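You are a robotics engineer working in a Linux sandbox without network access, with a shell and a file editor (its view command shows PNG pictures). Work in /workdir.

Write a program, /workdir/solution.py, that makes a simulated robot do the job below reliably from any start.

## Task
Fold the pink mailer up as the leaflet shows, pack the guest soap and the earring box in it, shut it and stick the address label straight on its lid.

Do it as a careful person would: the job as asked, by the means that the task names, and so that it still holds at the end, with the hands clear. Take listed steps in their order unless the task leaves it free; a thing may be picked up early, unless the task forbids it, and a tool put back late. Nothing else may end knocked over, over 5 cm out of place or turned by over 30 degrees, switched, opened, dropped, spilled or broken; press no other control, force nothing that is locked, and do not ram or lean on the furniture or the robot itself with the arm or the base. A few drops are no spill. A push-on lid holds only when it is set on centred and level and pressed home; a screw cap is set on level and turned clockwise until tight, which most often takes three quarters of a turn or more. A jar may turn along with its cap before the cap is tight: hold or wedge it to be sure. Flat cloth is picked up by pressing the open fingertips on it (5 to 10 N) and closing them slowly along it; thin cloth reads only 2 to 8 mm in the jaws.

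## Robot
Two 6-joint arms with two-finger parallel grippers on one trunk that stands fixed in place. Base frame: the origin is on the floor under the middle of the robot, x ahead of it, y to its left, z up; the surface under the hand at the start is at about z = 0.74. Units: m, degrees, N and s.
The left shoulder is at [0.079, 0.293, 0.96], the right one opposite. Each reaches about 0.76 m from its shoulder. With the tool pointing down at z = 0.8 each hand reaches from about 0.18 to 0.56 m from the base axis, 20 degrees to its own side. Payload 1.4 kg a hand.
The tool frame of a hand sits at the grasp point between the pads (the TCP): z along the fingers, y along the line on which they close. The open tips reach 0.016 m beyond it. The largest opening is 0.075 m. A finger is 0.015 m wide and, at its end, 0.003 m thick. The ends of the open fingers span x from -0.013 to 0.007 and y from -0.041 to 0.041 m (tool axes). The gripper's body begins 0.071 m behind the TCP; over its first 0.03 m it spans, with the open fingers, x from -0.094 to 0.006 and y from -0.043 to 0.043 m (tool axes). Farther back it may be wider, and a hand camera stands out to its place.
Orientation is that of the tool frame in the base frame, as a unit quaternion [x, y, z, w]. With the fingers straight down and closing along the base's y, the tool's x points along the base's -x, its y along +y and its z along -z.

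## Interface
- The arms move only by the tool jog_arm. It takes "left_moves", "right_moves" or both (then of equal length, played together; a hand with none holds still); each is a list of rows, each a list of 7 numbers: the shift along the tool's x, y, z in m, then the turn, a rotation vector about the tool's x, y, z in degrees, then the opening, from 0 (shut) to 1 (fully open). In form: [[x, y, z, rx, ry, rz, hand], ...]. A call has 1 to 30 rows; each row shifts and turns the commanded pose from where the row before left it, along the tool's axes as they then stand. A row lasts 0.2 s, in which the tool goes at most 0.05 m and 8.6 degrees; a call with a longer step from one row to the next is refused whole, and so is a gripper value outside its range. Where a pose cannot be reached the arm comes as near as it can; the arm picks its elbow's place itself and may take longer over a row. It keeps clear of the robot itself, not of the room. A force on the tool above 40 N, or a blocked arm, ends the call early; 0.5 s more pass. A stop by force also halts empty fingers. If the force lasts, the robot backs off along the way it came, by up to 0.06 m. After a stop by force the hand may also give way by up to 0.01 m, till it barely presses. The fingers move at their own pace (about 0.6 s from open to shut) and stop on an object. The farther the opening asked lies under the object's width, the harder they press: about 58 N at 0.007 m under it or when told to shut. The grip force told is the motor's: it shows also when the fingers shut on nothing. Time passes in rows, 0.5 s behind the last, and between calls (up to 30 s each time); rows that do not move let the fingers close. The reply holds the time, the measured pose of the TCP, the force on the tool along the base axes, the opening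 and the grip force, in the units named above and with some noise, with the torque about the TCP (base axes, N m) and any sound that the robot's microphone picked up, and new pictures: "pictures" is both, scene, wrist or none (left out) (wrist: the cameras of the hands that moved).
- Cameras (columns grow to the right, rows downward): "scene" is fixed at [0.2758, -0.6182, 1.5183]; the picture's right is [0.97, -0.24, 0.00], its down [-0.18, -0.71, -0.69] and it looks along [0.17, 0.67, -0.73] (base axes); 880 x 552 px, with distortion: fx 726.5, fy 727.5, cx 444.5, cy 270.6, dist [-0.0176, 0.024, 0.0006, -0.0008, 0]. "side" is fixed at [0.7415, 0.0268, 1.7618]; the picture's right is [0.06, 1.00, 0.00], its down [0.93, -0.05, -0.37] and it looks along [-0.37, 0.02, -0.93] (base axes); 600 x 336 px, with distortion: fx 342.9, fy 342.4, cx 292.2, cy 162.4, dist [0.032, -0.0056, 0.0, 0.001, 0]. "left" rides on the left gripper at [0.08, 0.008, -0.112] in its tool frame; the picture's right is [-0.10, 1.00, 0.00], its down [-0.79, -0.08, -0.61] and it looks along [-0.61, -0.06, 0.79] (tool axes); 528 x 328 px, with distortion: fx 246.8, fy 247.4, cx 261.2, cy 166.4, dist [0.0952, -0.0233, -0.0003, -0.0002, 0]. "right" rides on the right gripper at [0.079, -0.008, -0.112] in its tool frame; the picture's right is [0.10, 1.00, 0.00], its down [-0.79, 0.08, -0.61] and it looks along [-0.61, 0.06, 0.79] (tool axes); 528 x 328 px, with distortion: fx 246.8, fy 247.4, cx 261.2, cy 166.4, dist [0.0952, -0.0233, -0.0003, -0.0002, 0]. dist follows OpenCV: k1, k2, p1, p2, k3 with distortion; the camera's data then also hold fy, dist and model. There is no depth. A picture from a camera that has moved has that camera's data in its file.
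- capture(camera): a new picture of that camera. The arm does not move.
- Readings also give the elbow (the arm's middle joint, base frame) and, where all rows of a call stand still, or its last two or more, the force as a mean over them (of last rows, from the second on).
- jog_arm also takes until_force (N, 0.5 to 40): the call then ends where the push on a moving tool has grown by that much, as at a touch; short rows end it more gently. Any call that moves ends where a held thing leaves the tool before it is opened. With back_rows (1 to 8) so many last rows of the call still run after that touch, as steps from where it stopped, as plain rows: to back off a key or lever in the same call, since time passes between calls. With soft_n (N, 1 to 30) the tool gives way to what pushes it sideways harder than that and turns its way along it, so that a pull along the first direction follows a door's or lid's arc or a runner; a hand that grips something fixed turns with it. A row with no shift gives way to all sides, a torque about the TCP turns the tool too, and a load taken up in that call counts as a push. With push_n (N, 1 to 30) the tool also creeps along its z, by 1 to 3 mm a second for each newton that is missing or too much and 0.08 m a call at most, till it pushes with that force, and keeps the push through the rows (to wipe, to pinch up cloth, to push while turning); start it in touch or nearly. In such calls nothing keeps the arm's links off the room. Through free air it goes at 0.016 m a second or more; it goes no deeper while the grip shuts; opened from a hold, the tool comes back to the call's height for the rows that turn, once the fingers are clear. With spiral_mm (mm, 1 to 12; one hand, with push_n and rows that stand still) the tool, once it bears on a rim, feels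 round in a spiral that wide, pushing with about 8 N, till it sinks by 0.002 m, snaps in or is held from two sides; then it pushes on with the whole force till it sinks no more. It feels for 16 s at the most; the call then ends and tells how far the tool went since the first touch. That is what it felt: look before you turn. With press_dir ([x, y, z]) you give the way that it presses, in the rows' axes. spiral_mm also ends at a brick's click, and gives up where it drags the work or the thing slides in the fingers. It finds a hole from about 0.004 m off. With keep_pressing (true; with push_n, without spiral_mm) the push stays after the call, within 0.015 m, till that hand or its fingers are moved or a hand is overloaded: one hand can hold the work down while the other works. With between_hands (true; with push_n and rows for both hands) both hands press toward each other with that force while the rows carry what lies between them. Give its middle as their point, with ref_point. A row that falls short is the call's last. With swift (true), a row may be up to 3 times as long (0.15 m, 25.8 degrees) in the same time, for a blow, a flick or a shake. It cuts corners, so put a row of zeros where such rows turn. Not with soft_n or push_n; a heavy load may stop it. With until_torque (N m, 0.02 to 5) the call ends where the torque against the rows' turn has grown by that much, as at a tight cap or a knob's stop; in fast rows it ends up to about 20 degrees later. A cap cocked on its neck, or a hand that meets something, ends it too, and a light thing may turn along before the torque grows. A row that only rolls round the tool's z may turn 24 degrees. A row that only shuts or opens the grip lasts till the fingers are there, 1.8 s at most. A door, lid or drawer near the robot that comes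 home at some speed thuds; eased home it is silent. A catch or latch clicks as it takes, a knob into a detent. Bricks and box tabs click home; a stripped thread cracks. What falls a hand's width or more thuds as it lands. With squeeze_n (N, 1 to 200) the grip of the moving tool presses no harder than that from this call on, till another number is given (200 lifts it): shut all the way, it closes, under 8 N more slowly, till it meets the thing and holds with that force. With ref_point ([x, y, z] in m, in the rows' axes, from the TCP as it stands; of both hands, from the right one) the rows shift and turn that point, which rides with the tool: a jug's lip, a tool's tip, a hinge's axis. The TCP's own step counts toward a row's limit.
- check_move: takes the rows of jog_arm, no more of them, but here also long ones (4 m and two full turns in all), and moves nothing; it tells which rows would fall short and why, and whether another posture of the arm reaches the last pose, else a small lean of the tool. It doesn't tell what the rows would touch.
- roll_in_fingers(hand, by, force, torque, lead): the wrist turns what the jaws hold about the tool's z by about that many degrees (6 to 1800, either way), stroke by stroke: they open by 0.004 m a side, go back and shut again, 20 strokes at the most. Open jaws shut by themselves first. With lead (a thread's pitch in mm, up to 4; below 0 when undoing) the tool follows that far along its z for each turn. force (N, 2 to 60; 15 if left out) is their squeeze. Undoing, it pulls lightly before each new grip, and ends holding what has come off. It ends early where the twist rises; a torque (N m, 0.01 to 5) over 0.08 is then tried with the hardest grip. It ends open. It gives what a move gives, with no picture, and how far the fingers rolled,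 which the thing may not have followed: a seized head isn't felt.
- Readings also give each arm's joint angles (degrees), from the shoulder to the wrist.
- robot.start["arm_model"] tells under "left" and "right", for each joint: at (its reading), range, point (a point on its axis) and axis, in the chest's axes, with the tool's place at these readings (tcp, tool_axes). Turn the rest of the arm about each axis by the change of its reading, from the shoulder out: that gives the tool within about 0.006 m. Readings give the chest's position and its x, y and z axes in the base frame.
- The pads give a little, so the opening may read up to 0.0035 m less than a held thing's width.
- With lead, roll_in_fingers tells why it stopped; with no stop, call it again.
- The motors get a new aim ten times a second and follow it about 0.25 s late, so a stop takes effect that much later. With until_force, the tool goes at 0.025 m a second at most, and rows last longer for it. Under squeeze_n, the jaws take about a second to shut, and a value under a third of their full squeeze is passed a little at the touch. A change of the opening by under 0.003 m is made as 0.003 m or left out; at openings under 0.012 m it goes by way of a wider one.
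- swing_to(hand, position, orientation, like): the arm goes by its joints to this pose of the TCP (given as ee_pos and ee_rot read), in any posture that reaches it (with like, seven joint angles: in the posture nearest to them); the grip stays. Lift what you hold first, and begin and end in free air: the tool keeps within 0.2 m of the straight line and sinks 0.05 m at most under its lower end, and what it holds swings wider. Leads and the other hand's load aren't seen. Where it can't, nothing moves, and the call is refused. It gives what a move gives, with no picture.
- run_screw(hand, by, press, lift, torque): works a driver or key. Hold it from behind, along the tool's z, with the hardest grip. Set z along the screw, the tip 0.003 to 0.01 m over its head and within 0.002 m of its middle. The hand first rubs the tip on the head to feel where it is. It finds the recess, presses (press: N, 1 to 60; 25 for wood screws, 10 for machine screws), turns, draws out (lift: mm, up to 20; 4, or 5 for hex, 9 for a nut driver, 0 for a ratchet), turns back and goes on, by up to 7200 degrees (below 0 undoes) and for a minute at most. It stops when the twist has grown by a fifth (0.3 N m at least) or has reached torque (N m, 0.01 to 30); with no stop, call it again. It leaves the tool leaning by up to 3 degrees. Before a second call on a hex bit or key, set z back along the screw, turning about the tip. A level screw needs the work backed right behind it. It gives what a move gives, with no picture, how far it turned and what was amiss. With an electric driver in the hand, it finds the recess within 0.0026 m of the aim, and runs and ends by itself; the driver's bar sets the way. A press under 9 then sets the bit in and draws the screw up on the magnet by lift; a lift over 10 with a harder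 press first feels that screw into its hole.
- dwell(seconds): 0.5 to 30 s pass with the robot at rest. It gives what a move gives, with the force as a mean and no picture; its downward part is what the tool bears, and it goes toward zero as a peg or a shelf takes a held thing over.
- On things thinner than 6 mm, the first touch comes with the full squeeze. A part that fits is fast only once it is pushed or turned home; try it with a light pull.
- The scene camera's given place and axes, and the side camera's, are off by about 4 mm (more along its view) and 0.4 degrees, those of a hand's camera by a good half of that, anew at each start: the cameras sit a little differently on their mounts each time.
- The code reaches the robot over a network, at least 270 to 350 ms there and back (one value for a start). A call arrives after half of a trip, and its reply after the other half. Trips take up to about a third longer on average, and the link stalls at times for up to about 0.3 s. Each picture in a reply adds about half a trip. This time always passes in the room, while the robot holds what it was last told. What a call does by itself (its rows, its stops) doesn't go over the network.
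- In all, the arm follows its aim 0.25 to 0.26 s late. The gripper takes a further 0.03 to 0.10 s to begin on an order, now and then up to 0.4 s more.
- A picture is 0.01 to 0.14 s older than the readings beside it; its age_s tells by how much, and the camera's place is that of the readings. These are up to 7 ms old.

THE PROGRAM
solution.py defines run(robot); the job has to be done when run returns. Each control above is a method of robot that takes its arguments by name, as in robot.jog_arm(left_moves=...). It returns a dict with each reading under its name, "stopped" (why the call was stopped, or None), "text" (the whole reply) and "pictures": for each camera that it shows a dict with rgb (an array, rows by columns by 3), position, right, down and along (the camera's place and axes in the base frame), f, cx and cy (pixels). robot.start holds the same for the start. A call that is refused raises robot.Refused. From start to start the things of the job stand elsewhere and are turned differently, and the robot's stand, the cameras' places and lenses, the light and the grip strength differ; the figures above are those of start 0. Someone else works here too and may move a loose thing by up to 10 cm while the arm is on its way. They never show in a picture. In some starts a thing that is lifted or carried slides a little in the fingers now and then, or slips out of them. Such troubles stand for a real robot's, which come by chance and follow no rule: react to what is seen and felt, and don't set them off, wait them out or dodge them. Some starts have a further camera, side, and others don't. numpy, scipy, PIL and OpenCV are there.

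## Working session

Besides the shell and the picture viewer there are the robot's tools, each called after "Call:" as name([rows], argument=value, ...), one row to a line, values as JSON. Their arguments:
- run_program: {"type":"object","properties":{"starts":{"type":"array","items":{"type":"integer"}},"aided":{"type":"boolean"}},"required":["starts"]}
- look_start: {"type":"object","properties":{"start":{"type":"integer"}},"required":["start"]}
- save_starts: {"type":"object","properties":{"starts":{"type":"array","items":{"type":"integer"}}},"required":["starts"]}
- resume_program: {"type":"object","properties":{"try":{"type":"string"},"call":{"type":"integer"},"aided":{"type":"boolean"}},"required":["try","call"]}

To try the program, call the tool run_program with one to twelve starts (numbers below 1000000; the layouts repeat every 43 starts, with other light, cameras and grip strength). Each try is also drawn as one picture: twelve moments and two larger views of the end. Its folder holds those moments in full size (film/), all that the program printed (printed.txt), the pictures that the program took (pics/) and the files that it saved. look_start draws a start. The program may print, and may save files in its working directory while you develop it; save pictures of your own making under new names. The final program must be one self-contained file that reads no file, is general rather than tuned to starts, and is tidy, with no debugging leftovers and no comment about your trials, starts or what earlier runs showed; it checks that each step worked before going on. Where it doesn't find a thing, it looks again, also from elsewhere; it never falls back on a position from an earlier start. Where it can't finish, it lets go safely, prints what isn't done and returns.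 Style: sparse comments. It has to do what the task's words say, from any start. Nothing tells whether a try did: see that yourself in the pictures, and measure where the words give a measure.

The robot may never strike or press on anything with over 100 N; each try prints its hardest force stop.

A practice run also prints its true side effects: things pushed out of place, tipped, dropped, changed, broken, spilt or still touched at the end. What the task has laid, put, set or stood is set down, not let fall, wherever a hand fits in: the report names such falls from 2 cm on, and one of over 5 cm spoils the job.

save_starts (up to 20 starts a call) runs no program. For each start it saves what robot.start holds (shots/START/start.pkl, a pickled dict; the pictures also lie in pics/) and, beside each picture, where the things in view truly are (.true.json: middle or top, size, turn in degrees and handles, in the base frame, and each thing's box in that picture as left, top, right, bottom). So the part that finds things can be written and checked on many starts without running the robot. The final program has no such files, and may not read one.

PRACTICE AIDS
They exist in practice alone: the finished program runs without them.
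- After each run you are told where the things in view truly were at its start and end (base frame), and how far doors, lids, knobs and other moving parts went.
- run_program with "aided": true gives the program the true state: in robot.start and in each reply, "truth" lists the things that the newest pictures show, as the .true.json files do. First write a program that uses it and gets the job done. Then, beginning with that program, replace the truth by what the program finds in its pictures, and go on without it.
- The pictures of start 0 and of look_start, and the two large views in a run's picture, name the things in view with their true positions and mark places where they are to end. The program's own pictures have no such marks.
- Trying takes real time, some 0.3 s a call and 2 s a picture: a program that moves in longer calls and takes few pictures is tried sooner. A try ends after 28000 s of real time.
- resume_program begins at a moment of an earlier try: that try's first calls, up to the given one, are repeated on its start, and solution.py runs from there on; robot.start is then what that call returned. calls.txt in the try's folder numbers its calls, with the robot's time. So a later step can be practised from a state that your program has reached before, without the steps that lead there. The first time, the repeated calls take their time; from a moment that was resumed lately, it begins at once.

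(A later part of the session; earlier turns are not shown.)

```bash
cd /workdir; sed -n 520,1000p dev/job.py
```

```text
    def haul(self, goal, *strokes):
        """Slides the mailer to the goal by what the strokes' fingers hold."""
        for _ in range(2):
            if self.astray(goal, 10, 3):
                T = inv(self.M) @ goal
                for stroke in strokes:
                    stroke.to(at(T, stroke.p), T[:3, :3] @ stroke.R, force=-2 * Z, step=14).wait(1)
                self.M = goal
                self.watch(*strokes)
                for stroke in strokes:
                    stroke.rebase(True)

    def square(self):
        hand = "right" if self.angles["right back ear"] > 70 else "left"
        stroke, _ = self.take_back_ear(hand, self.angles["back"], (34, 31), 0)
        self.haul(self.work, stroke)
        self.run(stroke.to(gap=36).wait(1).by(vec(0, -10, 55), step=25))

    def turn_back(self, stroke, by, steps=10, force=3):
        T = about(vec(0, 51.5, CARD / 2), X * by / steps)
        for _ in range(steps):
            stroke.to(at(T, stroke.p), T[:3, :3] @ stroke.R, force=-force * Z)

    def trim_back(self, stroke):
        """Leaves the lid leaning back a little, so that its wings stay clear of the side flaps."""
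        for _ in range(4):
            lack = 85.5 - self.angles["back"] - np.clip(self.angles["lid"], -2, 5)
            if abs(lack) < 1.3:
                return
            self.turn_back(stroke, np.clip(1.2 * lack, -8, 15), 2, 14)
            self.angles["back"] += np.clip(lack, -6, 12)
            self.watch(stroke.wait(1))

    def raise_back(self, hand):
        """Turns the back wall up by its ears, hand over hand; this hand ends holding it down."""
        angle = self.angles["back"] * (self.angles["back"] > 28)
        first, lean = self.take_back_ear(OTHER[hand], angle, (34, 31), 0)
        if not angle:
            self.haul(self.work, first)
        turn = max(0, 56 - lean - angle)
        self.turn_back(first, turn)
        self.angles.update(base=0, back=angle + turn)
        self.watch(first, unsure=["back"])
        second, _ = self.take_back_ear(hand, self.angles["back"], (38, 27), 4)
        self.haul(self.place_for(*ROLLING), first.rebase(True), second)
        self.run(first.to(gap=36).wait(1).by(vec(0, -12, 50), step=25))
        self.turn_back(second, 91 - self.angles["back"])
        self.angles["back"] = 86
        self.watch(second.to(force=-14 * Z, rows=2), self.aside(OTHER[hand]), unsure=["back", "lid"])
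        if self.angles["back"] < 84:
            self.turn_back(second, min(20, 93 - self.angles["back"]))
            self.angles["back"] = 86
        self.watch(second.to(force=-16 * Z, rows=2).wait(1))
        return second

    def trim_front(self, hold):
        """Nudges the front wall upright, so that its ears leave room for the side walls' tops."""
        for force in (1.5, 3, 3, 5):
            stroke = Stroke(self, "left", rot(X * 24) @ upright(X, 25)).arrive((-40, -78, 46), 80)
            self.run(stroke.to((-40, -53, 46), force=force * Y, step=7).wait(2))
            self.watch(stroke.to((-40, -80, 52), step=10).by(vec(-40, 0, 50), step=25))
            if self.angles["front"] > 86:
                return
            if self.angles["front"] < 83 and self.angles["back"] > 76:
                # The fingers that hold the back wall may stand in a front ear's way.
                self.turn_back(hold.rebase(True), -8, 2, 14)
                self.angles["back"] -= 6
                self.watch(hold.wait(1))

    def roll_side(self, hand):
        """Scoops a side flap up and turns its inner wall over the ears, down into the box."""
        s = SIDE[hand]
        crease, R = Crease((s * 93.3, 18), -s * X, 61), upright(Y, 48)
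        low, self.clicks = np.clip(self.angles[hand + " wall"] - 9, 4, 40), 0
        stroke = Stroke(self, hand, crease.tilted(R, 42), crease.inward).arrive(crease.arc(low, 146), 125)
        self.run(stroke.to(crease.arc(low, 112)))
        for angle, radius, gap in ((25, 110, 0), (40, 110, 0), (54, 108, 10), (68, 103, 30), (82, 98, 50), (94, 95, 62)):
            if angle > low:
                stroke.to(crease.arc(angle, radius), gap=gap, step=16)
        self.run(stroke.to(crease.point(24, 92), gap=70).to(crease.point(40, 78), crease.tilted(R, 40), 70))
        for u, z, tilt, gap in ((50, 57, 24, 63), (49, 36, 10, 56), (40, 25, 2, 46), (29, 22, 0, 35)):
            stroke.to(crease.point(u, z), crease.tilted(R, tilt), gap)
        self.run(stroke, squeeze_n=200)
        self.angles.update(zip(side_creases(hand), (89, 84, 94)))
        self.watch(stroke.to(crease.point(21, 21) - 4 * Y, upright(Y, 44), 25, rows=2).wait(1), unsure=[hand + " wall"])
        if self.angles[hand + " wall"] < 72 and not self.clicks:
            raise Trouble("a side wall did not come up")
        stroke.p, stroke.finger = stroke.p + s * X * stroke.gap / 2, 0
        return stroke

    def side_bend(self, hand):
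        return sum(self.angles[name] for name in side_creases(hand))

    def astride_side(self, hand):
        """Sets the fingers astride a side, rolling it first unless it already hangs in the box."""
        if self.angles[hand + " wall"] < 60 or self.side_bend(hand) < 215:
            return self.roll_side(hand)
        s, self.clicks = SIDE[hand], 0
        stroke = Stroke(self, hand, upright(Y, 44), gap=62).arrive((s * 90, 0, 85), 125)
        self.run(stroke.to((s * 90, 14, 45)).to((s * 88, 14, 21), gap=25).wait(1))
        return stroke

    def shut_on_side(self, stroke, squeeze, force=4):
        stroke.gap = 0
        stroke.to(stroke.p * (0, 1, 1) + SIDE[stroke.hand] * 90 * X).wait(2)
        self.run(stroke.to(force=-force * Z, rows=2).wait(2), squeeze_n=squeeze)
        if self.width(stroke.hand) > 12 and not self.clicks:
            self.run(stroke.to(force=3 * Z, rows=2).wait(3).to(force=-force * Z, rows=2).wait(1), squeeze_n=200)
        return self.clicks

    def stroke_side(self, stroke, squeeze, roll):
        """Strokes down with a light pinch, which draws the inner wall along till its tab clicks home."""
        s = SIDE[stroke.hand]
        self.run(stroke.to(rows=2).wait(2), squeeze_n=squeeze)
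        R = rot(-s * roll * Y) @ stroke.R
        for force in (1.1 * squeeze, 1.1 * squeeze + 5):
            stroke.by(-5 * Z, R=R, force=-force * Z, moment=-s * Y * 0.04 * squeeze * (roll > 0), rows=4)
            self.run(stroke.wait(1))
        stroke.rebase(True).R = rot(s * roll * Y) @ stroke.R
        self.run(stroke.to(force=-10 * Z, rows=2).wait(2), squeeze_n=200)
        return self.clicks

    def lock_side(self, stroke, roll=0):
        """Pinches the two walls of a side together and strokes down, till the tab clicks into its slot."""
        pinch, squeeze = ((14, 4), 14) if roll else ((200, 10), 10)
        if self.shut_on_side(stroke, *pinch) or stroke.hand in self.locked or self.stroke_side(stroke, squeeze, roll):
            self.locked.add(stroke.hand)

    def relock_side(self, stroke, roll=0):
        if stroke.hand not in self.locked:
            self.clicks = 0
            stroke.to(rows=1).to(gap=21).wait(2).to((SIDE[stroke.hand] * 87, 14, 32 if roll else 21), upright(Y, 44), step=8)
            self.run(stroke.wait(1))
            self.lock_side(stroke, roll)

    def let_go(self, stroke, gap=30):
        stroke.to(rows=1).to(gap=gap).wait(1).by(vec(0, -16, 75), step=25)
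        self.run(stroke.by(vec(SIDE[stroke.hand] * 30, -10, 45), step=25) if gap > 50 else stroke)

    def first_side(self):
        hold = self.raise_back("right")
        self.trim_back(hold.rebase(True))
        self.trim_front(hold)
        self.trim_back(hold.rebase(True))
        stroke = self.roll_side("left")
        self.lock_side(stroke)
        for turn, roll in ((0, 0), (2, 7), (-5, 0), (4, 0)):
            if not self.locked:
                self.turn_back(hold, turn, 2, 16)
                self.run(hold.wait(1))
                self.relock_side(stroke, roll)
        self.let_go(hold)
        return stroke

    def build_walls(self):
        hand = max(HANDS, key=self.side_bend)
        if self.side_bend(hand) < 215 or self.angles["back"] < 78:
            first = self.first_side()
        else:
            first = self.astride_side(hand)
            self.lock_side(first)
            self.haul(self.place_for(*ROLLING), first.rebase(True))
        self.locate()
        second = self.astride_side(OTHER[first.hand])
        self.lock_side(second)
        for roll, stroke in itertools.product((0, 7, 0), (second, first)):
            self.relock_side(stroke, roll)
        self.locate()
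        if len(self.locked) == 2:
            self.haul(self.place_for(*CLOSING), first.rebase(True), second.rebase(True))
        for stroke in sorted((first, second), key=lambda stroke: stroke.hand in self.locked):
            self.let_go(stroke, 24 if stroke.hand in self.locked else 70)

    def in_panel(self, name):
        return panel_poses(self.angles)[name]

    def lid_axes(self, hand, lean):
        """Tool axes that close across the standing lid, with the fingers leaning in from the hand's side."""
        s = SIDE[hand]
        return self.in_panel("lid")[:3, :3] @ facing(vec(-s * sin(lean), -cos(lean), 0), vec(-s, 1, 0))

    def hold_lid(self, hand):
        """Pinches the standing lid from the side. Returns the stroke and its way out."""
        s, F, wing = SIDE[hand], self.in_panel("lid"), self.angles[hand + " wing"]
        if wing > 40:
            return self.fold_wing(hand, None)
        bulge = 45 * sin(max(wing, 0))
        way = [(at(F, (s * x, y, 1.5 + share * bulge / 2)), self.lid_axes(hand, lean), 44 + share * bulge)
               for x, y, lean, share in ((152, 200, 48, 1), (108, 168, 52, 1), (64, 154, 68, 0))]
        stroke = Stroke(self, hand, way[0][1], gap=way[0][2]).arrive(way[0][0], 140)
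        stroke.to(*way[1], step=20).to(*way[2], step=20)
        self.watch(stroke.to(gap=0).wait(1), squeeze_n=200)
        return stroke.rebase(True), [(None, None, 40), *way[1::-1]]

    def flap_keys(self, hand, hinge, out, lean, radius):
        """For a flap of the standing lid: its direction at an angle, and the key of a fingertip that sweeps it."""
        F = self.in_panel("lid")
        along = lambda angle: F[:3, :3] @ (out * cos(angle) + Z * sin(angle))

        def key(angle, more=0, gap=0):
            R = rot(X * np.interp(angle, (-12, 70), (18, 0))) @ self.lid_axes(hand, np.interp(angle, (75, 140), (50, lean)))
            return at(F, (*hinge, CARD / 2)) + (radius + more) * along(angle), R, gap

        return along, key

    def leave(self, stroke, way):
        for key in way:
            stroke.to(*key, step=18)
        self.run(stroke)
        self.angles[stroke.hand + " wing"] = min(self.angles[stroke.hand + " wing"], 93)

    def fold_tuck(self):
        self.keep_box()
        holder, way_out = self.hold_lid("left")
        along, key = self.flap_keys("right", (30, 212.1), Y, 55, 37)
        p, R, _ = key(-24, 55)
        first, ahead = np.interp(self.angles["tuck"], (12, 32), (7, 3)), along(90)
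        stroke = Stroke(self, "right", R).arrive(p, 110).wait(1).to(*key(-38, 9), step=18)
        for angle, more, share in ((-14, -1, 0.3), (6, -2, 0.6), (28, 0, 0.9)):
            stroke.to(*key(angle, more), force=share * first * ahead)
        # If the push is too light for the crease, the fingertip slides down the flap and lags behind.
        for push in first + np.array((0, 1.5, 3, 4.5)):
            stroke.to(*key(44, 4), force=push * ahead, rows=2).wait(2)
            for angle, more, share in ((54, 2, 0.88), (67, 1, 0.55), (78, 0, 0.3), (88, 0, 0.08)):
                stroke.to(*key(angle, more), force=share * push * ahead - (1 - share) * 4 * Z)
            self.brace(holder, stroke.wait(1), 0.75)
            self.run(stroke, holder)
            if self.lag(stroke, holder, ahead) < 16:
                break
        push = np.clip(0.2 * self.lag(stroke, holder, ahead) - 1.5, -4.5, 0)
        self.brace(holder, stroke.to(*key(114), force=push * ahead - 4 * Z, step=8).wait(2), 0.7)
        self.run(stroke, holder)
        self.angles["tuck"] = 62
        self.run(stroke.to(*key(100)).to(*key(70, 6), step=18).to(*key(28, 46), step=18), holder.to(rows=2))
        self.leave(holder, way_out)

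    def fold_wing(self, hand, holder):
        """Sweeps a wing over and pinches it flat to the lid. Returns the stroke and its way out."""
        s, others = SIDE[hand], [holder] if holder else []
        for push in (1.2, 3):
            along, key = self.flap_keys(hand, (s * 82.1, 156), s * X, 70, 32)
            p, R, _ = key(-24, 44)
            stroke = Stroke(self, hand, R, along(90)).arrive(p, 110).to(*key(-36, 8), step=18)
            for angle, more, gap, share in ((-12, 0, 0, 0.3), (8, -1, 18, 0.6), (30, 0, 34, 0.9), (51, 1, 50, 1)):
                stroke.to(*key(angle, more, gap), force=share * push * along(90))
            for angle, gap, share in ((72, 56, 0.8), (92, 58, 0.5), (110, 56, 0.2), (125, 48, 0), (136, 44, 0)):
                stroke.to(*key(angle, 1, gap), force=share * push * along(90) - (1 - share) * 1.6 * along(0))
            for other in others:
                self.brace(other, stroke, 0.8)
            self.run(stroke, *others)
            stroke.to(*key(150, 0, 24)).gap = 0
            self.run(stroke.to(*key(175), rows=2).wait(2), *(other.to(rows=2) for other in others), squeeze_n=200)
            way_out = [key(*k) for k in ((140, 0, 32), (105, 4, 46), (70, 10, 52), (28, 50, 52))]
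            if 3.6 < self.width(hand) < 11:
                self.run(stroke.rebase(True).to(rows=2))
                self.pinched.add(hand)
                self.angles[hand + " wing"] = 175
                self.loose.discard(hand + " wing")
                return stroke, way_out
            self.leave(stroke, way_out)
        raise Trouble("a wing did not fold")

    def open_wings(self):
        return [hand for hand in HANDS[::-1] if self.angles[hand + " wing"] < (50 if hand in self.pinched else 78)]

    def fold_wings(self):
        self.keep_box()
        hands = self.open_wings() or HANDS
        holder, way_out = self.hold_lid(OTHER[hands[0]])
        for hand in hands:
            folder = self.fold_wing(hand, holder)
            self.leave(holder, way_out)
            holder, way_out = folder
            self.locate()
            holder.rebase(True)
        self.leave(holder, way_out)

    def pin_wall(self, hand):
        """Shut fingers, leaning away from the lid's way, that press on the top of a side wall."""
        s = SIDE[hand]
        stroke = Stroke(self, hand, facing(leaning((-s * X, 32), (Y, 15)), Y)).arrive((s * 99, -30, 86), 120)
        self.watch(stroke.to((s * 87, -30, 76)).wait(1), self.aside(OTHER[hand]), squeeze_n=200)
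        for _ in range(2):
            miss = np.clip(vec(s * 87, 0, 0) - stroke.reached(), -5, 5) * X
            self.run(stroke.to(vec(s * 87, -30, LID - 5) + miss, step=6).wait(1))
            self.run(stroke.rebase().to(force=-16 * Z - s * 0.5 * X, rows=2).wait(1))
            if stroke.reached()[2] > LID - 11:
                return stroke
            self.watch(stroke.to(rows=1).to((s * 87, -30, 76), step=8).wait(1))
        raise Trouble("the fingers slid off a side wall")

    def open_lid(self, hand):
        """Pushes a lid that has sunk with its tuck flap outside back up, by that flap's edge."""
        s, pin = SIDE[hand], self.pin_wall(OTHER[hand])
        lid = Crease((s * -20, 51.5), Y, 100)
        _, y, z = at(self.in_panel("tuck"), (0, 267, 0)) - lid.point(0, LID)
        radius, start = np.hypot(y, z), np.degrees(np.arctan2(z, -y))
        edge = lambda angle, radius: lid.arc(max(angle, 8), radius) + (LID - 12) * Z
        stroke = Stroke(self, hand, upright(-s * X, 25)).arrive(edge(start, radius) - 20 * Y, 190)
        stroke.to(edge(start, radius)).to(edge(start + 3, min(radius - 8, 116)), force=2 * Y, step=6)
        for angle in np.linspace(start + 8, min(114 - self.lid_angle(), 88), 6):
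            stroke.to(edge(angle, 116), force=2 * Y)
        self.run(stroke.wait(4))
        self.angles.update(lid=12, tuck=68)
        self.run(stroke.by(vec(0, -35, 10)).by(vec(0, -35, 20), step=20), pin.to(force=pin.force * Z, rows=2))
        self.run(pin.to(rows=2).by(vec(-s * 20, 0, 20)))

    def shut_lid(self, hand):
        """Pinches lid and tuck flap together and steers the flap in behind the front wall."""
        s, R = SIDE[hand], upright(-SIDE[hand] * X, 38)
        pin = self.pin_wall(OTHER[hand])
        lid0, tuck0 = self.lid_angle(), np.clip(self.angles["tuck"], 45, 90)

        def key(lid, tuck, gap, radius=38, share=1):
            """The front finger on the flap, with the force that both creases need."""
            tilt, F = rot(X * max(0, lid - 32, -1.3 * lid)), panel_poses({"back": 90, "lid": lid, "tuck": tuck})["tuck"]
            push = 4 * max(0, tuck - tuck0) / radius
            drag = (4 * min(lid - lid0, 12 + 0.45 * lid) - push * (radius + 100 * cos(tuck))) / (100 * sin(tuck))
            force = share * F[:3, :3] @ (push * Z + max(drag, -0.5 * push) * Y)
            return at(F, (-s * 30, 212.1 + radius, 0)) + tilt[:, 1] * gap / 2, tilt @ R, gap, force

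        p, axes, *_ = key(lid0, tuck0, 56, 33)
        stroke = Stroke(self, hand, axes, gap=56).arrive(p + 30 * Z, 205).wait(1).to(p)
        stroke.to(*key(lid0, max(80, tuck0), 56, 34), step=8).to(*key(lid0, 100, 56, 36), step=8)
        self.angles.update(lid=self.angles["lid"] + 6, tuck=108)
        self.watch(stroke.to(*key(lid0 + 3, 118, 56), step=8).wait(1), unsure=["lid", "tuck"])
        if self.angles["tuck"] < 78:
            self.run(stroke.by(50 * Z))
            raise Trouble("the finger missed the tuck flap")
        for angle in np.linspace(lid0 + 6, 30, 5):
            stroke.to(*key(angle, 118, 56))
        self.brace(pin, stroke.wait(1), 0.5)
        self.run(stroke, pin)
        stroke.gap = 0
        for angle, rows in ((30, 5), (36, 1), (42, 1), (48, 1), (53, 1), (58, 1), (62, 1), (67, 2)):
            p, axes, _, force = key(angle, 114, 42, share=0.5)
            stroke.to(p, axes, 0, force, step=9, rows=rows)
        self.brace(pin, stroke.wait(1), 0.5)
        self.run(stroke, pin, squeeze_n=9)
        # The finger on the lid keeps it down while the other one lets the flap go.
        stroke.finger, stroke.gap = np.sign(R[:, 1] @ Y), self.width(hand) + 2
        stroke.rebase(True).by(-4 * Z, R=R, force=-2 * Z, rows=5)
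        stroke.to((-s * 30, -6, LID + 14), gap=62, force=-3 * Z, step=6).to((-s * 30, -6, LID + 2), force=-6 * Z, step=6)
        self.run(stroke.wait(1), pin.to(force=pin.force * Z, rows=2), squeeze_n=200)
        self.reply = self.robot.dwell(seconds=8)
        self.angles.update(lid=74, tuck=100)
        self.run(stroke.to(rows=2).by(36 * Z, step=6).by(vec(s * 40, -22, 75), step=22))
        self.run(pin.to(rows=2).by(vec(-s * 20, 0, 20)))

    def press_lid(self):
        """Presses a lid whose flaps are in home along its front edge, with both hands, till its crease has set."""
        lid = min(90, self.lid_angle())
        pins = [self.pin(hand, on_lid(lid, 52 * s), 0, 130, lean=33, tilt=0, above=22, down=False) for hand, s in SIDE.items()]
        self.run(*pins, squeeze_n=200)
        for pin in pins:
            for angle in np.linspace(lid, 90, 4):
                pin.to(on_lid(angle, 52 * SIDE[pin.hand]), force=-3 * Z, step=8)
        self.run(*(pin.wait(1) for pin in pins))
        self.run(*(pin.rebase().to(force=-14 * Z, rows=4).wait(2) for pin in pins))
        self.reply = self.robot.dwell(seconds=20)
        self.angles.update(lid=89, tuck=92)
        self.pressed = True
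        self.run(*(pin.to(rows=2).by(15 * Z, step=5).by(40 * Z, step=20) for pin in pins))

    def lid_angle(self):
        return self.angles["lid"] + self.angles["back"] - 90

    def tucked(self):
        return self.lid_angle() > (56 if self.angles["tuck"] > 88 else 70)

    def close_lid(self):
        self.pressed = False
        if self.tucked():
            self.press_lid()
        elif self.lid_angle() > 22:
            self.open_lid("left")
        else:
            self.keep_box()
            self.shut_lid("left")

    def grips(self, name, leans, skews=(0,)):
        """Frames on a thing (the jaws close along X) and leans with which the left hand reaches it."""
        width, length, _ = SIZES[name]
        others = [P[:3, 3] for other, P in self.things.items() if other != name]
        for elbow, skew, lean in itertools.product((42, 0), skews, leans):
            frames = [self.things[name] @ pose(R=rot(Z * (turn + skew))) for turn in range(0, 360, 90 if width == length else 180)]
            crowding = lambda F: sum(max(0, 50 - np.linalg.norm(at(F, (x, 4, 0)) - p)) for p in others for x in (-42, 42))
            for F in sorted(frames, key=lambda F: abs(wrap(yaw_of(F) + 120)) + 8 * crowding(F)):
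                if self.reaches("left", *(placed(F, (0, 4, z), upright(Y, lean)) for z in (6, 60)), room=10, elbow=elbow):
                    yield F, lean

    def take(self, name, leans, skews=(0,)):
        """Picks a thing up a little. Returns the stroke and the hand's lean."""
        score, near = 0, False
        for leeway in (9, 9, 14, 20):
            F, lean = next(self.grips(name, leans, skews), (None, None))
            if F is None:
                raise Unreachable(f"the {name} is out of reach")
            stroke = Stroke(self, "left", upright(Y, lean), gap=OPEN, frame=F).arrive((0, 4, 42), 42 if score > 0.5 else 100)
            self.run(stroke.wait(1), pictures="wrist", squeeze_n=200)
            before = self.things[name]
            score, P = self.spot(name, [self.look("left")], before[:2, 3], 110) if lean < 35 else (0, None)
            if near and score <= 0.5:
                break
            self.things[name] = turned_like(P if score > 0.5 else self.seek(name, [], before), before, name)
            near = np.linalg.norm((inv(before) @ self.things[name])[:2, 3]) < leeway
            if near and score > 0.5:
                break
        else:
            raise Trouble(f"the {name} does not stay put")
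        stroke.frame = self.things[name] @ inv(before) @ F
        self.run(stroke.to((0, 4, 30)).to((0, 4, 6)).wait(1))
        stroke.gap = 0
        self.run(stroke.wait(6), squeeze_n=13)
        self.grip_height = np.clip(stroke.reached()[2], 6, 13)
        self.bear(name, stroke.by(Z * 30).wait(1))
        return stroke, lean

    def holds(self, name):
        return self.gap["left"] < 10 and abs(self.width("left") - SIZES[name][0] - 2) < 8

    def bear(self, name, stroke, **options):
        self.run(stroke, load=name, **options)
        if not self.holds(name):
            raise Trouble(f"the {name} is not in the fingers")

    def put(self, name, stroke, height):
        low = vec(0, 4, height + self.grip_height)
        self.bear(name, stroke.to(low + 10 * Z, step=14).to(low, force=-2 * Z, step=5).wait(1))
        self.things[name] = stroke.M
        self.run(stroke.rebase().to(rows=1).to(gap=self.width("left") + 10, rows=1).wait(3))

    def berth(self, P, way):
        """How far a thing's middle stays from the flat blank on its way."""
        shapes = [np.array(panel[3], np.float32) for panel in PANELS.values()]
        points = [tuple(at(inv(M), P[:3, 3])[:2]) for M in way]
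        return -max(cv2.pointPolygonTest(shape, p, True) for shape in shapes for p in points)

    def parking(self, name, way):
        """A free place from which a thing can be taken for packing, as clear of the blank as may be."""
        others = [P[:3, 3] for other, P in self.things.items() if other != name]
        spots = [flat_pose(x, y, 0) for y in (330, 365, 400, 435, 470) for x in (390, 440, 490, 540)]
        crowding = lambda P: sum(max(0, 105 - np.linalg.norm(P[:3, 3] - p)) for p in others)
        return min(spots, key=lambda P: max(0, 68 - self.berth(P, way)) + crowding(P) ** 2 / 8)

    def park(self, name, spot):
        stroke, lean = self.take(name, (10, 20, 0, 30, -12, 40, -24, 50), (0, 15, -15, 30, -30))
        for F in (spot @ pose(R=rot(Z * yaw)) for yaw in (-110, -90, -135, -70, -160, -45)):
            if self.reaches("left", *(placed(F, (0, 4, z), upright(Y, a)) for z in (6, 60) for a in (lean, PACK_LEAN)), room=10):
                break
        else:
            F = stroke.M
        stroke = Stroke(self, "left", stroke.R, frame=F).arrive((0, 4, 36), 36)
        self.put(name, stroke, 0)
        self.run(stroke.by(Z * 45, step=23), squeeze_n=200)

    def pack(self, name):
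        if self.inside(name):
            return self.shift_back(name)
        self.run(self.away("right"))
        if not any(self.grips(name, [PACK_LEAN])):
            self.park(name, self.parking(name, [self.M]))
        taken, _ = self.take(name, [PACK_LEAN])
        try:
            self.lay_in(name, taken.R)
        except Trouble:
            if self.holds(name):
                self.put(name, taken.arrive((0, 4, 36), 85), 0)
            raise

    def lay_in(self, name, R):
        place = pose(PACKING[name])
        stroke = Stroke(self, "left", R, frame=self.M @ place).arrive((-195 - place[0, 3], 0, 38), 36)
        self.bear(name, stroke.by(Z * 44, step=22), pictures="wrist")
        self.locate()
        stroke.frame = self.M @ place
        self.bear(name, stroke.to((0, -10, 82), step=35).to((0, 4, 76)).wait(1))
        stroke.frame = stroke.frame @ pose(np.clip(stroke.p - stroke.reached(), -4, 4) * (1, 1, 0))
        self.put(name, stroke, CARD)
        self.run(stroke.to((0, -6, 80), step=20).by(vec(0, -45, 25), step=26), squeeze_n=200)
```

```bash
cd /workdir; sed -n 1000,1500p dev/job.py
```

```text
        self.run(stroke.to((0, -6, 80), step=20).by(vec(0, -45, 25), step=26), squeeze_n=200)

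    def inside(self, name):
        """Where a thing lies in the mailer, or None."""
        views = [self.look(hand) for hand in HANDS]
        for view in views:
            view.shown = view.shown * view.covered(at(self.M, [(x, y, LID) for x, y in rectangle(82, 48)]))
        score, P = find_block(views, name, SIZES[name], CARD, self.M[:2, 3], 90)
        place = (inv(self.M) @ P)[:2, 3]
        if score > 0.35 and (abs(place) < (70, 36)).all():
            self.things[name] = turned_like(P, self.M, name)
            return tuple(place)

    def packed(self, name):
        """Whether a thing is in the mailer and leaves room for the tuck flap behind the front wall."""
        place = self.inside(name)
        return bool(place) and place[1] - SIZES[name][1] / 2 > -43

    def shift_back(self, name):
        P = self.things[name]
        stroke = Stroke(self, "left", upright(Y, PACK_LEAN), gap=SIZES[name][0] + 14, frame=P).arrive((0, -6, 85), 110)
        self.run(stroke.to((0, 4, 60)).to((0, 4, CARD + 7)).wait(1), self.away("right"))
        stroke.gap = 0
        self.run(stroke.wait(4), squeeze_n=13)
        stroke.by(8 * Z).frame = self.M @ pose(((inv(self.M) @ P)[0, 3], PACKING[name][1], 0))
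        self.put(name, stroke, CARD)
        self.run(stroke.to((0, -6, 80), step=20).by(vec(0, -45, 25), step=26), squeeze_n=200)

    def intrusions(self, P):
        """How deep points lie in the feeder, and in the leaflet."""
        F, L = at(inv(self.feeder), P), at(inv(self.leaflet), P)
        return np.minimum(60 - abs(F[..., 0]), 68 - abs(F[..., 1] - 41)), np.minimum(200 - abs(L[..., 0]), L[..., 1])

    def intrusion(self, P):
        return np.maximum(*self.intrusions(P))

    def place_for(self, zone, least, turn):
        """The place within both arms' reach, near the middle, at which the zone stays clear."""
        places = [flat_pose(x, y, turn - 90) for x in range(int(max(least, min(self.edge + 85, 420))), 441, 5) for y in range(-40, 131, 10) if x + 0.8 * y < 505]
        remote = lambda x, y: np.hypot(x - 402, y - 10) / 7 + 0.6 * max(0, 388 - x)
        crowding = lambda M: np.maximum(np.max(self.intrusions(at(M, zone)), 1) + (22, 12), 0).sum()
        return min(places, key=lambda M: remote(*M[:2, 3]) + crowding(M))

    def way_to(self, goal, cell=20, notch=7.5):
        """Poses of the flat blank from here to the goal, on which it brushes against as little as possible."""
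        steps = np.arange(-8, 10), np.arange(-17, 15), np.arange(0, 360, notch)
        x, y, yaw = goal[0, 3] + cell * steps[0], goal[1, 3] + cell * steps[1], yaw_of(goal) + steps[2]
        turned, pads = (np.array([points @ rot(Z * a).T for a in yaw]) for points in (OUTLINE[::5, 0], PADS))
        toll = np.full((len(x), len(y), len(yaw)), 1e6)
        for i, j in itertools.product(range(1, len(x) - 1), range(1, len(y) - 1)):
            P = turned + (x[i], y[j], TABLE)
            depth = np.maximum(self.intrusion(P), 80 - P[..., 0]).max(1)
            remote = max(0, np.hypot(x[i] - 60, abs(y[j]) + 212) - 575) + max(0, min(goal[0, 3], self.M[0, 3]) - 20 - x[i])
            remote += 2 * max(0, min(self.edge + 115, goal[0, 3]) - x[i])
            tips = pads + (x[i], y[j], TABLE)
            spread = sum(np.where(room > 8, s * tips[..., 1], -300).max(1) for s, room in zip((1, -1), self.treads(tips)))
            toll[i, j] = np.maximum(depth + 20, 0) ** 2 / 300 + remote / 15 + np.clip(230 - spread, 0, 120) / 30
        length = np.linalg.norm(np.indices((3, 3, 3)) - 1, axis=0)
        cost = np.full(toll.shape, 1e9)
        cost[8, 17, 0] = 0
        for _ in range(60):
            cost = np.minimum(cost, grey_erosion(cost, structure=-length, mode="wrap") + toll)
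        node = (np.clip(abs(x - self.M[0, 3]).argmin(), 1, len(x) - 2), np.clip(abs(y - self.M[1, 3]).argmin(), 1, len(y) - 2),
                int(np.round((yaw_of(self.M) - yaw_of(goal)) / notch)))
        track = [node]
        while cost[node[0], node[1], node[2] % len(yaw)] > 0:
            near = cost[node[0] - 1:node[0] + 2, node[1] - 1:node[1] + 2].take(node[2] + np.arange(-1, 2), 2, mode="wrap") + length
            near[1, 1, 1] = np.inf
            node = tuple(np.add(node, np.unravel_index(near.argmin(), near.shape)) - 1)
            track.append(node)
        track = np.array([(x[i], y[j], yaw_of(goal) + k * notch) for i, j, k in track])
        track[0] = *self.M[:2, 3], track[0, 2] + wrap(yaw_of(self.M) - track[0, 2])
        for _ in range(3):
            track[1:-1] = (track[:-2] + track[1:-1] + track[2:]) / 3
        return [flat_pose(*node) for node in track]

    def slide(self, way, pads, presses, lean, tilt=0):
        """Two fingertips press on the mailer at the pads and take it through the places in way."""
        start, strokes, stances = self.M, [], []
        for hand, p, press in zip(HANDS, pads, presses):
            ease = self.plumb if press[2] else self.eased
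            first, *rest = start[:3, :3].T @ self.slide_axes(hand, [at(M, p) for M in (start, *way)], lean, tilt, ease)
            stances.append(rest)
            strokes.append(Stroke(self, hand, first, frame=start).arrive(p - 14 * unit(press), 90 + p[2] / 2))
            strokes[-1].to(p + 1.5 * unit(press), force=0.7 * press, step=6).wait(1)
        self.run(*strokes)
        for first in range(0, len(way), 2):
            part = way[first:first + 2]
            for stroke, press in zip(strokes, presses):
                if press[2]:
                    stroke.touched(CARD)
            for k, T in enumerate(inv(start) @ np.array(part), first):
                for stroke, p, press, axes in zip(strokes, pads, presses, stances):
                    lead = (1.5 - 0.3 * press[2]) * unit((at(T, p) - stroke.p) * (1, 1, 0) + 1e-6)
                    stroke.to(at(T, p), axes[k], force=lead + T[:3, :3] @ press, step=15)
                for stroke in strokes:
                    stroke.add(stroke.path[-1:] * (max(len(other.path) for other in strokes) - len(stroke.path)))
            self.M = part[-1]
            if not first % 4 and first + 2 < len(way):
                self.run(*(stroke.wait(1) for stroke in strokes))
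                continue
            self.watch(*(stroke.wait(1) for stroke in strokes))
            if self.lost or self.astray(part[-1], 30, 12):
                weaker = min(HANDS, key=lambda hand: self.reply[hand + "_contact_force"][2])
                self.bearing[weaker] = min(self.bearing[weaker] + 4, 18)
                break
        for stroke, press in zip(strokes, presses):
            stroke.stay()
            stroke.to(force=press * Z, rows=2).to(rows=2).by(-14 * unit(T[:3, :3] @ press), step=14)
        self.run(*strokes)

    def slide_axes(self, hand, tips, lean, tilt, ease):
        """Tool axes for each of the tips, which keep the hand's camera and body off the feeder and the leaflet."""
        def crowding(axes):
            cameras, bodies = (np.array(tips) + axes @ (part - TIP) for part in (vec(88, 0, -124), vec(-75, 0, -90)))
            leaflet = at(inv(self.leaflet), bodies)[:, 1].max() - 12
            return max(-42, leaflet, np.minimum(self.intrusion(cameras), TABLE + FEEDER - cameras[:, 2]).max())

        inward, choices = SIDE[hand] * Y, []
        for share in (0, 1, 3):
            R = facing(leaning((inward, lean), (X, tilt)), inward + share * X)
            choices.append(np.array([ease(hand, placed(np.eye(4), tip + Z * 20, R))[:3, :3] for tip in tips]))
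            if crowding(choices[-1]) == -42 or tilt:
                break
        return min(choices, key=crowding)

    def treads(self, tips, slack=0):
        """For each hand, by how much fingertips at these places lie within its reach on the table."""
        spans = [np.linalg.norm((tips - self.arms[hand].points[0])[..., :2], axis=-1) for hand in HANDS]
        near = tips[..., 0] - max(self.edge + 22, 270 - slack)
        return [np.minimum(near, np.minimum(590 - span, span - 295) + slack) for span in spans]

    def leg(self, way, slack):
        """The pads on which the hands can follow the way farthest, and the places that they get to."""
        way = list(itertools.takewhile(lambda M: abs(yaw_of(inv(self.M) @ M)) < 65, way))
        tips = np.array([at(M, PADS) for M in (self.M, *way)])
        left, right = self.treads(tips, slack)
        across, apart = tips[:, :, None, 1] - tips[:, None, :, 1], np.linalg.norm(PADS[:, None] - PADS, axis=2)
        fits = (left[:, :, None] > 0) & (right[:, None] > 0) & (across > 165 - slack / 2) & (apart > 250 - 2 * slack)
        counts = np.maximum(np.cumprod(fits, 0).sum(0) - 1, 0)
        merit = counts * np.interp(apart, (200, 290), (0.6, 1)) + (across[0] + apart) / 800 * (counts > 0)
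        best = np.unravel_index(merit.argmax(), merit.shape)
        return PADS[list(best)], way[:counts[best]]

    def bring_blank(self):
        way = self.way_to(self.work)[1:] or [self.work]
        for name, P in self.things.items():
            spot = self.parking(name, way)
            if self.berth(P, way) < min(62, self.berth(spot, way) - 12):
                self.park(name, spot)
                self.clear()
        for slack in (0, 10, 20, 30):
            pads, part = self.leg(way, slack)
            if len(part) >= min(len(way), 2 if slack < 20 else 1):
                return self.slide(part, pads, [-self.bearing[hand] * Z for hand in HANDS], 12)
        raise Unreachable("the blank is out of reach")

    def bring_box(self, goal):
        """Slides the folded mailer between two fingertips, which keep to the front while its lid stands."""
        turn, shift = np.clip(wrap(yaw_of(goal) - yaw_of(self.M)), -60, 60), goal[:3, 3] - self.M[:3, 3]
        count = int(max(abs(turn) / 5, np.linalg.norm(shift) / 12, 2))
        way = [pose(self.M[:3, 3] + s * shift, rot(Z * s * turn) @ self.M[:3, :3]) for s in np.arange(1, count + 1) / count]
        front = 0 if self.tucked() else 15
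        self.slide(way, [vec(s * 98, -front, 48) for s in (-1, 1)], [4 * X, -4 * X], 20, front)

    def survey(self):
        """Looks over the table for its edge, the leaflet, the things and the label."""
        views = []
        for x, lean in ((295, 0), (380, 27)):
            paths = {h: self.cross(h, self.eased(h, placed(flat_pose(x, -s * 280, -90), (0, 0, 240), upright(Y, lean))), TABLE + 140)
                     for h, s in SIDE.items()}
            self.play(paths, dict.fromkeys(HANDS, 0), rest=1, pictures="both")
            views += [self.look(h) for h in HANDS]
        grid = table_grid((760, 0), 330, 6, 0)
        seen = sum(evidence(view, "paper", grid) * (evidence(view, "card", grid) < 0) for view in views)
        _, M = match(np.clip(seen, -1, 1) * (grid[..., 0] > 540), grid, [rectangle(200, 40)], range(-105, -74, 3), 30)
        self.leaflet = M @ pose(-40 * Y)
        views += [self.look("scene"), View(self.robot.start["pictures"]["scene"], self.tints.get("scene", CARD_TINT))]
        self.edge = table_edge(views) + 12
        self.things = {name: self.seek(name, views) for name in PACKING}
        self.feeder = self.seek("label", views)

    def spot(self, name, views, centre, half):
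        """The score and pose of a thing on the table or of the label on its feeder."""
        if name != "label":
            score, P = find_block(views, name, SIZES[name], 0, centre, half)
            rim = at(P, dotted(*rectangle(48, 52)))
            ground = [view.sample(view.colour(kind), view.project(rim)) > 0 for view in views for kind in ("wood", "card")]
            return score - 0.3 * (np.any(ground, 0).mean() < 0.4), P
        for view in views:
            view.heeded = 1 - view.covered(at(self.leaflet, LEAFLET))
        return find_block(views, name, SIZES[name], FEEDER, centre, half, range(-138, -41, 6))

    def seek(self, name, views, guess=None):
        """Finds a thing or the label on its side of the table, and looks again from elsewhere till it is sure."""
        hand = "right" if name == "label" else "left"
        s, visited = -SIDE[hand], []
        spots = [(400, 330), (290, 400), (520, 250), (450, 440), (380, 170)]
        score, guess = self.spot(name, views, (450, s * 290), 250) if views else (0.5, guess)
        if name == "label":
            # From afar the robot's white arm looks much like it.
            score = min(score, 0.55)
        best = (score, guess) if views and score > 0.5 else (0.5, None)
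        while score < 0.72 and spots:
            above = vec(np.clip(guess[0, 3] - 10, 280, 560), np.clip(s * guess[1, 3], 150, 470))
            fresh = score > 0.4 and all(np.linalg.norm(above - spot) > 50 for spot in visited)
            x, y = above if fresh and len(visited) < 6 else spots.pop(0)
            visited.append((x, y))
            y = max(y, (s * self.M[1, 3] + 225) * (self.angles["back"] > 60))
            T = self.eased(hand, placed(flat_pose(x, s * y, -90), (0, 0, 200), upright(Y, 8 if x > 330 else -4)))
            self.play({hand: self.rise(hand, TABLE + 130)}, {hand: self.gap[hand]})
            self.play({hand: self.swing(hand, T)}, {hand: 0}, rest=2, pictures="wrist")
            score, guess = self.spot(name, [self.look(hand)], (450, s * 290), 250)
            best = max(best, (score, guess), key=lambda found: found[0])
        if score < 0.72 and best[1] is None:
            raise Trouble(f"the {name} is not to be found")
        return best[1]

    def until(self, done, step, *args, creases=(), tries=3):
        """Repeats a step, which may bend these creases, till it is seen to have worked."""
        why = "it did not take"
        for self.attempt in range(tries):
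            if done():
                return
            cramped = False
            try:
                step(*args)
            except Trouble as trouble:
                why, cramped = self.note(trouble), isinstance(trouble, Unreachable) or "would meet" in str(trouble)
            self.clear(*creases)
            if cramped and step != self.bring_blank and self.label_axes is None:
                self.recentre()
        if not done():
            raise Trouble(f"{step.__name__.replace('_', ' ')} failed: {why}")

    def recentre(self):
        """Brings the mailer to its place, and with every further try nearer to the middle of both arms' reach."""
        self.work = blend(self.work, flat_pose(410, 10, -92), 0.25 * bool(self.attempt))
        if self.walled:
            self.keep_near(self.work, 10, 3, self.bring_box, self.work, tries=1)
        elif max(self.angles[hand + " back ear"] for hand in HANDS) < 70:
            self.keep_near(self.work, 10, 3, self.bring_blank, tries=1)
        elif max(map(self.side_bend, HANDS)) < 215:
            self.keep_near(self.work, 10, 3, self.square, tries=1)

    def crease(self, name, angle, step, *args, also=(), tries=4):
        self.until(lambda: self.angles[name] > angle, step, *args, creases=[name, *also], tries=tries)

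    def keep_near(self, goal, shift, turn, step, *args, tries=3):
        """Brings the mailer back if it has strayed; the work goes on even where that does not quite succeed."""
        for _ in range(tries):
            if self.astray(goal, shift, turn):
                try:
                    step(*args)
                except Trouble as trouble:
                    self.note(trouble)
                self.clear()

    def prepare(self):
        for tries_left in (2, 1, 0):
            self.find_blank()
            if self.calibrate():
                break
            if not tries_left:
                raise Trouble("the blank is not to be seen")
            self.run(*(self.away(hand) for hand in HANDS))
        self.survey()
        self.clear()

    def arrange(self):
        self.work = self.place_for(*CREASING)
        ready = lambda: not self.astray(self.work, 28, 10) and all(self.berth(P, [self.work]) > 50 for P in self.things.values())
        self.until(ready, self.bring_blank, tries=12)

    def make_creases(self):
        for hand in HANDS[::-1]:
            self.crease(hand + " back ear", 70, self.fold_back_ear, hand)
            self.keep_near(self.work, 35, 12, self.square)
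        self.until(lambda: self.angles["base"] + self.angles["back"] > 9, self.crease_back, "right", creases=["base", "back"])
        self.crease("front", 83, self.fold_front, "left", also=["left front ear", "right front ear"])
        self.keep_near(self.work, 25, 7, self.square)
        for hand in HANDS:
            self.crease(hand + " front ear", 68, self.fold_front_ear, hand)
        self.keep_near(self.work, 25, 7, self.square)
        for hand in HANDS:
            self.crease(hand + " wall", 15, self.crease_side, hand)

    def make_walls(self):
        try:
            self.until(lambda: len(self.locked) == 2, self.build_walls, creases=side_creases(*HANDS) + ["lid"])
        except Trouble:
            if any(self.angles[hand + " wall"] < 82 or self.side_bend(hand) < 245 for hand in HANDS):
                raise
            self.doubts.append("a side wall's tab was not heard to click home")
        self.walled, self.loose = True, {"lid"}
        self.angles.update({name: 90 for name in NAMES if name in ("front", "back") or "ear" in name}, base=0)
        self.angles.update(zip(side_creases(*HANDS), (90, 81, 99) * 2))
        self.work = self.place_for(*CLOSING)

    def keep_box(self):
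        self.keep_near(self.work, 28, 9, self.bring_box, self.work)

    def fill(self):
        self.keep_box()
        for name in list(self.things):
            self.until(lambda: self.packed(name), self.pack, name, tries=4)
            del self.things[name]

    def shut(self):
        self.crease("tuck", 52, self.fold_tuck, also=["lid", "left wing", "right wing"], tries=5)
        self.until(lambda: not self.open_wings(), self.fold_wings, creases=["lid", *LID_FLAPS])
        self.angles.update({"left wing": 100, "right wing": 100})
        self.loose = {"lid", "tuck"}
        self.until(lambda: self.pressed and self.lid_angle() > 83, self.close_lid, creases=["lid", "tuck"], tries=9)
        self.loose = {"lid"}

    def label_plan(self):
        """Tool axes that reach the label's free edge, and a place for the mailer where they reach its lid."""
        grips = itertools.product((15, 22, 30, 38, 46, 54), range(-60, 61, 15), (1, -1))
        places = list(itertools.product((410, 450, 490), (0, -45, 45, 90), range(-75, 76, 15), (23, 31)))
        places.sort(key=lambda p: p[0] + abs(p[1]) + 2 * abs(p[2] + 5) + 20 * p[3])
        places[:0] = [(*self.M[:2, 3], yaw_of(self.M) + 90, slope) for slope in (23, 31)]
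        # Fingers whose broad side points over the lid come to rest on it, unless they are rolled.
        awkward = lambda pitch, turn, side: pitch + 0.4 * abs(turn) + 1.5 * max(0, side * turn - 22.5 - 7.5 * side)
        for pitch, turn, side in sorted(grips, key=lambda grip: awkward(*grip)):
            grip = lambda pitch: rot(-X * pitch) @ rot(Z * turn) @ facing(Y, side * X)
            way = label_way(grip(pitch), FEEDER)
            taking = [placed(self.feeder, p, grip(pitch)) for p in way] + [placed(self.feeder, *peeling(grip(pitch), way[0], 14))]
            if not self.reaches("right", *taking, room=8):
                continue
            centres, radii = map(np.concatenate, zip(*(self.balls("right", T) for T in taking)))
            for x, y, yaw, slope in places:
                M = flat_pose(x, y, yaw - 90)
                beside = np.linalg.norm(np.maximum(abs(at(inv(M), centres)) - (96, 55, LID), 0), axis=1) - radii
                lay = rot(-9 * side * (side * turn > 40) * Y) @ grip(slope)
                poses = [placed(M @ LABEL_PLACE, p, lay) for p in label_way(lay, LID)]
                if self.intrusion(at(M, BOX_RIM)).max() < -25 and beside.min() > 14 and self.reaches("right", *poses, room=20, margin=9) \
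                        and self.label_pin(M @ LABEL_PLACE, poses)[0] > 36:
                    return grip(pitch), lay, M
        raise Unreachable("the label is out of reach")

    def label_pin(self, F, others):
        """The room, place and axes with which the left hand best holds the label down beside the right one."""
        best = (-np.inf, None, None)
        for ahead, x, heading, lean in itertools.product((-5, 14), (-28, 0, 28), (-65, -35), (30, 40)):
            p, R = vec(x, 22, LID), F[:3, :3].T @ facing(leaning((-Y, lean), (X, ahead)), rot(Z * heading) @ X)
            poses = [placed(F, p + z * Z, R) for z in (0, 45)]
            if self.reaches("left", *poses):
                room = min(self.apart(P, T) for P in poses for T in others[:2])
                best = max(best, (room, p, R), key=lambda b: b[0])
                if best[0] > 44:
                    break
        return best

    def away(self, hand):
        T = inv(self.M) @ self.eased(hand, placed(flat_pose(350, -SIDE[hand] * 340, -90), Z * 170, upright(unit((-SIDE[hand], 0.6, 0)), 15)))
        return Stroke(self, hand, T[:3, :3], gap=OPEN).arrive(at(T, TIP), 130)

    def take_label(self, R, lay):
        """Pinches a corner of the label and lifts it off the feeder."""
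        high = self.feeder[:3, :3].T @ self.eased("right", placed(self.feeder, (0, -10, 140), upright(Y, 10)))[:3, :3]
        self.run(Stroke(self, "right", high, frame=self.feeder).arrive((0, -10, 140), 130).wait(1), self.away("left"), pictures="wrist")
        score, P = self.spot("label", [self.look("right")], self.feeder[:2, 3], 100)
        moved = score < 0.62 or np.linalg.norm((inv(self.feeder) @ P)[:2, 3]) > 30
        self.feeder = P if score > 0.62 else self.seek("label", [], self.feeder)
        if moved:
            raise Trouble("the label is not where it was")
        p, before, _, above = label_way(R, FEEDER) + min(self.attempt, 2) * vec(0, 1.5, -2.5)
        gap = max(24, 19 / abs(R[2, 1]))
        # The lower finger goes in under the label's edge.
        dip = gap / 2 * np.sign(R[2, 1]) * R[:, 1] + (0, -4, 10 * R[2, 2] - 9)
        stroke = Stroke(self, "right", R, gap=gap, frame=self.feeder).arrive(before + dip, 140)
        self.run(stroke.wait(1))
        self.run(stroke.to(p + dip, step=8))
        p = p + 0.6 * (p + dip - stroke.reached())
        for higher, roll in ((0, 24), (5, 24), (7, 0), (2, 32)):
            self.run(stroke.to(gap=20).to(p + higher * Z, R).wait(1))
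            stroke.gap = 0
            self.run(stroke.wait(4), squeeze_n=200)
            self.run(stroke.to(*peeling(R, stroke.p, roll), rows=5).wait(2))
            height = stroke.reached()[2]
            self.run(stroke.to(force=3 * Z, rows=2).wait(1).by(4 * Z, force=9 * Z, rows=2).wait(2))
            if stroke.reached()[2] > height + 7:
                self.label_axes = lay
                self.run(stroke.by(14 * Z).to(above + 10 * Z, R), pictures="wrist")
                if not self.on_feeder():
                    return
                self.label_axes = None
                raise Trouble("the fingers missed the label")
            stroke.to(rows=2).to(gap=20).wait(2)
        self.run(stroke.to(p, R).to(before))
        raise Trouble("the label does not come off the feeder")

    def on_feeder(self):
        view = self.look("right")
        spots = at(self.feeder, [(x, y, FEEDER) for x in range(-36, 37, 6) for y in range(-24, 25, 6)])
        return np.mean(view.sample(view.colour("label"), view.project(spots)) > 0) > 0.5

    def lay_label(self, R):
        p, back, clear, above = np.array(label_way(R, LID)) + (4, 2, 0)
        self.run(self.aside("left", 55))
        stroke = Stroke(self, "right", R, frame=self.M @ LABEL_PLACE).arrive(above + 10 * Z, 150)
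        self.watch(stroke.wait(1))
        stroke.frame = F = self.M @ LABEL_PLACE
        self.run(stroke.to(p + 22 * Z).wait(1))
        self.run(stroke.to(p + 7 * Z, step=5).wait(1))
        room, spot, axes = self.label_pin(F, [placed(F, q, R) for q in (p, back, clear)])
        if room > 15:
            pin = Stroke(self, "left", axes, frame=F).arrive(spot + 40 * Z, 120)
            self.run(pin)
            self.run(pin.to(spot + 8 * Z).to(spot, force=-7 * Z, rows=3).wait(1))
        self.run(stroke.to(gap=9).by(3 * Z).wait(1))
        self.label_axes, self.laid = None, True
        self.run(stroke.to(back + 10 * Z, step=6))
        if room > 15:
            self.run(pin.to(rows=1).by(Z * 25, step=13))
            self.run(self.away("left"))
        self.run(stroke.to(clear, step=20))

    def smooth_label(self):
        self.run(self.away("right"))
        dabs = [at(LABEL_PLACE, (x, y, LID)) for x, y in ((-30, 22), (0, 22), (30, 22), (30, 0), (30, -22), (0, -22), (-30, -22), (-30, 0), (0, 0))]
        far = max(at(self.M, dabs), key=lambda p: np.linalg.norm(p - self.arms["left"].points[0]))
        R = self.M[:3, :3].T @ self.eased("left", placed(np.eye(4), far + (8, 0, 40), upright(unit((1, -1, 0)), 10)))[:3, :3]
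        pin = Stroke(self, "left", R).arrive(dabs[0] + 12 * Z, 110)
        for p in dabs:
            pin.to(p + 13 * Z, step=30).to(p, force=-7 * Z, rows=2).wait(1).to(p + 13 * Z, rows=2)
        self.run(pin.by(40 * Z, step=20))

    def label_fit(self):
        """The label's place and turn on the lid, measured from where it belongs, or None."""
        score, P = find_block([self.look(hand) for hand in HANDS], "label", SIZES["label"], LID + 0.5, self.M[:2, 3], 70)
        if score > 0.5:
            return tuple(offset(inv(self.M @ LABEL_PLACE) @ turned_like(P, self.M, "label"))[[0, 1, 5]])

    def apply_label(self):
        if self.label_axes is None:
            take, lay, M = self.label_plan()
            self.keep_near(M, 20, 7, self.bring_box, M)
            self.take_label(take, lay)
        self.lay_label(self.label_axes)
        self.clear("lid")
        self.smooth_label()

    def label(self):
        self.until(lambda: self.laid and self.label_fit(), self.apply_label, creases=["lid"], tries=4)
        x, y, turn = self.label_fit()
        if np.hypot(x, y) > 14 or abs(turn) > 6:
            self.doubts.append(f"the label seems {np.hypot(x, y):.0f} mm off and turned by {turn:.0f} degrees")


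STAGES = {"finding the blank and the things": Job.prepare, "placing the blank": Job.arrange,
          "folding the ears and the front wall": Job.make_creases, "locking the side walls": Job.make_walls,
          "packing the soap and the earring box": Job.fill, "shutting the lid": Job.shut, "sticking the label on": Job.label}


def run(robot):
    job, undone, failures = Job(robot), list(STAGES), 0
    while undone and failures < 3:
        try:
            if failures and job.feeder is not None:
                job.clear(*job.loose)
            STAGES[undone[0]](job)
            del undone[0]
        except Exception as trouble:
            failures += 1
            print(f"{undone[0]}: {trouble}")
    if undone:
        job.give_up()
        print("Not done:", "; ".join(undone))
    else:
        print("The mailer is packed, shut and labelled.")
    for doubt in job.doubts:
        print("Not certain:", doubt)
```

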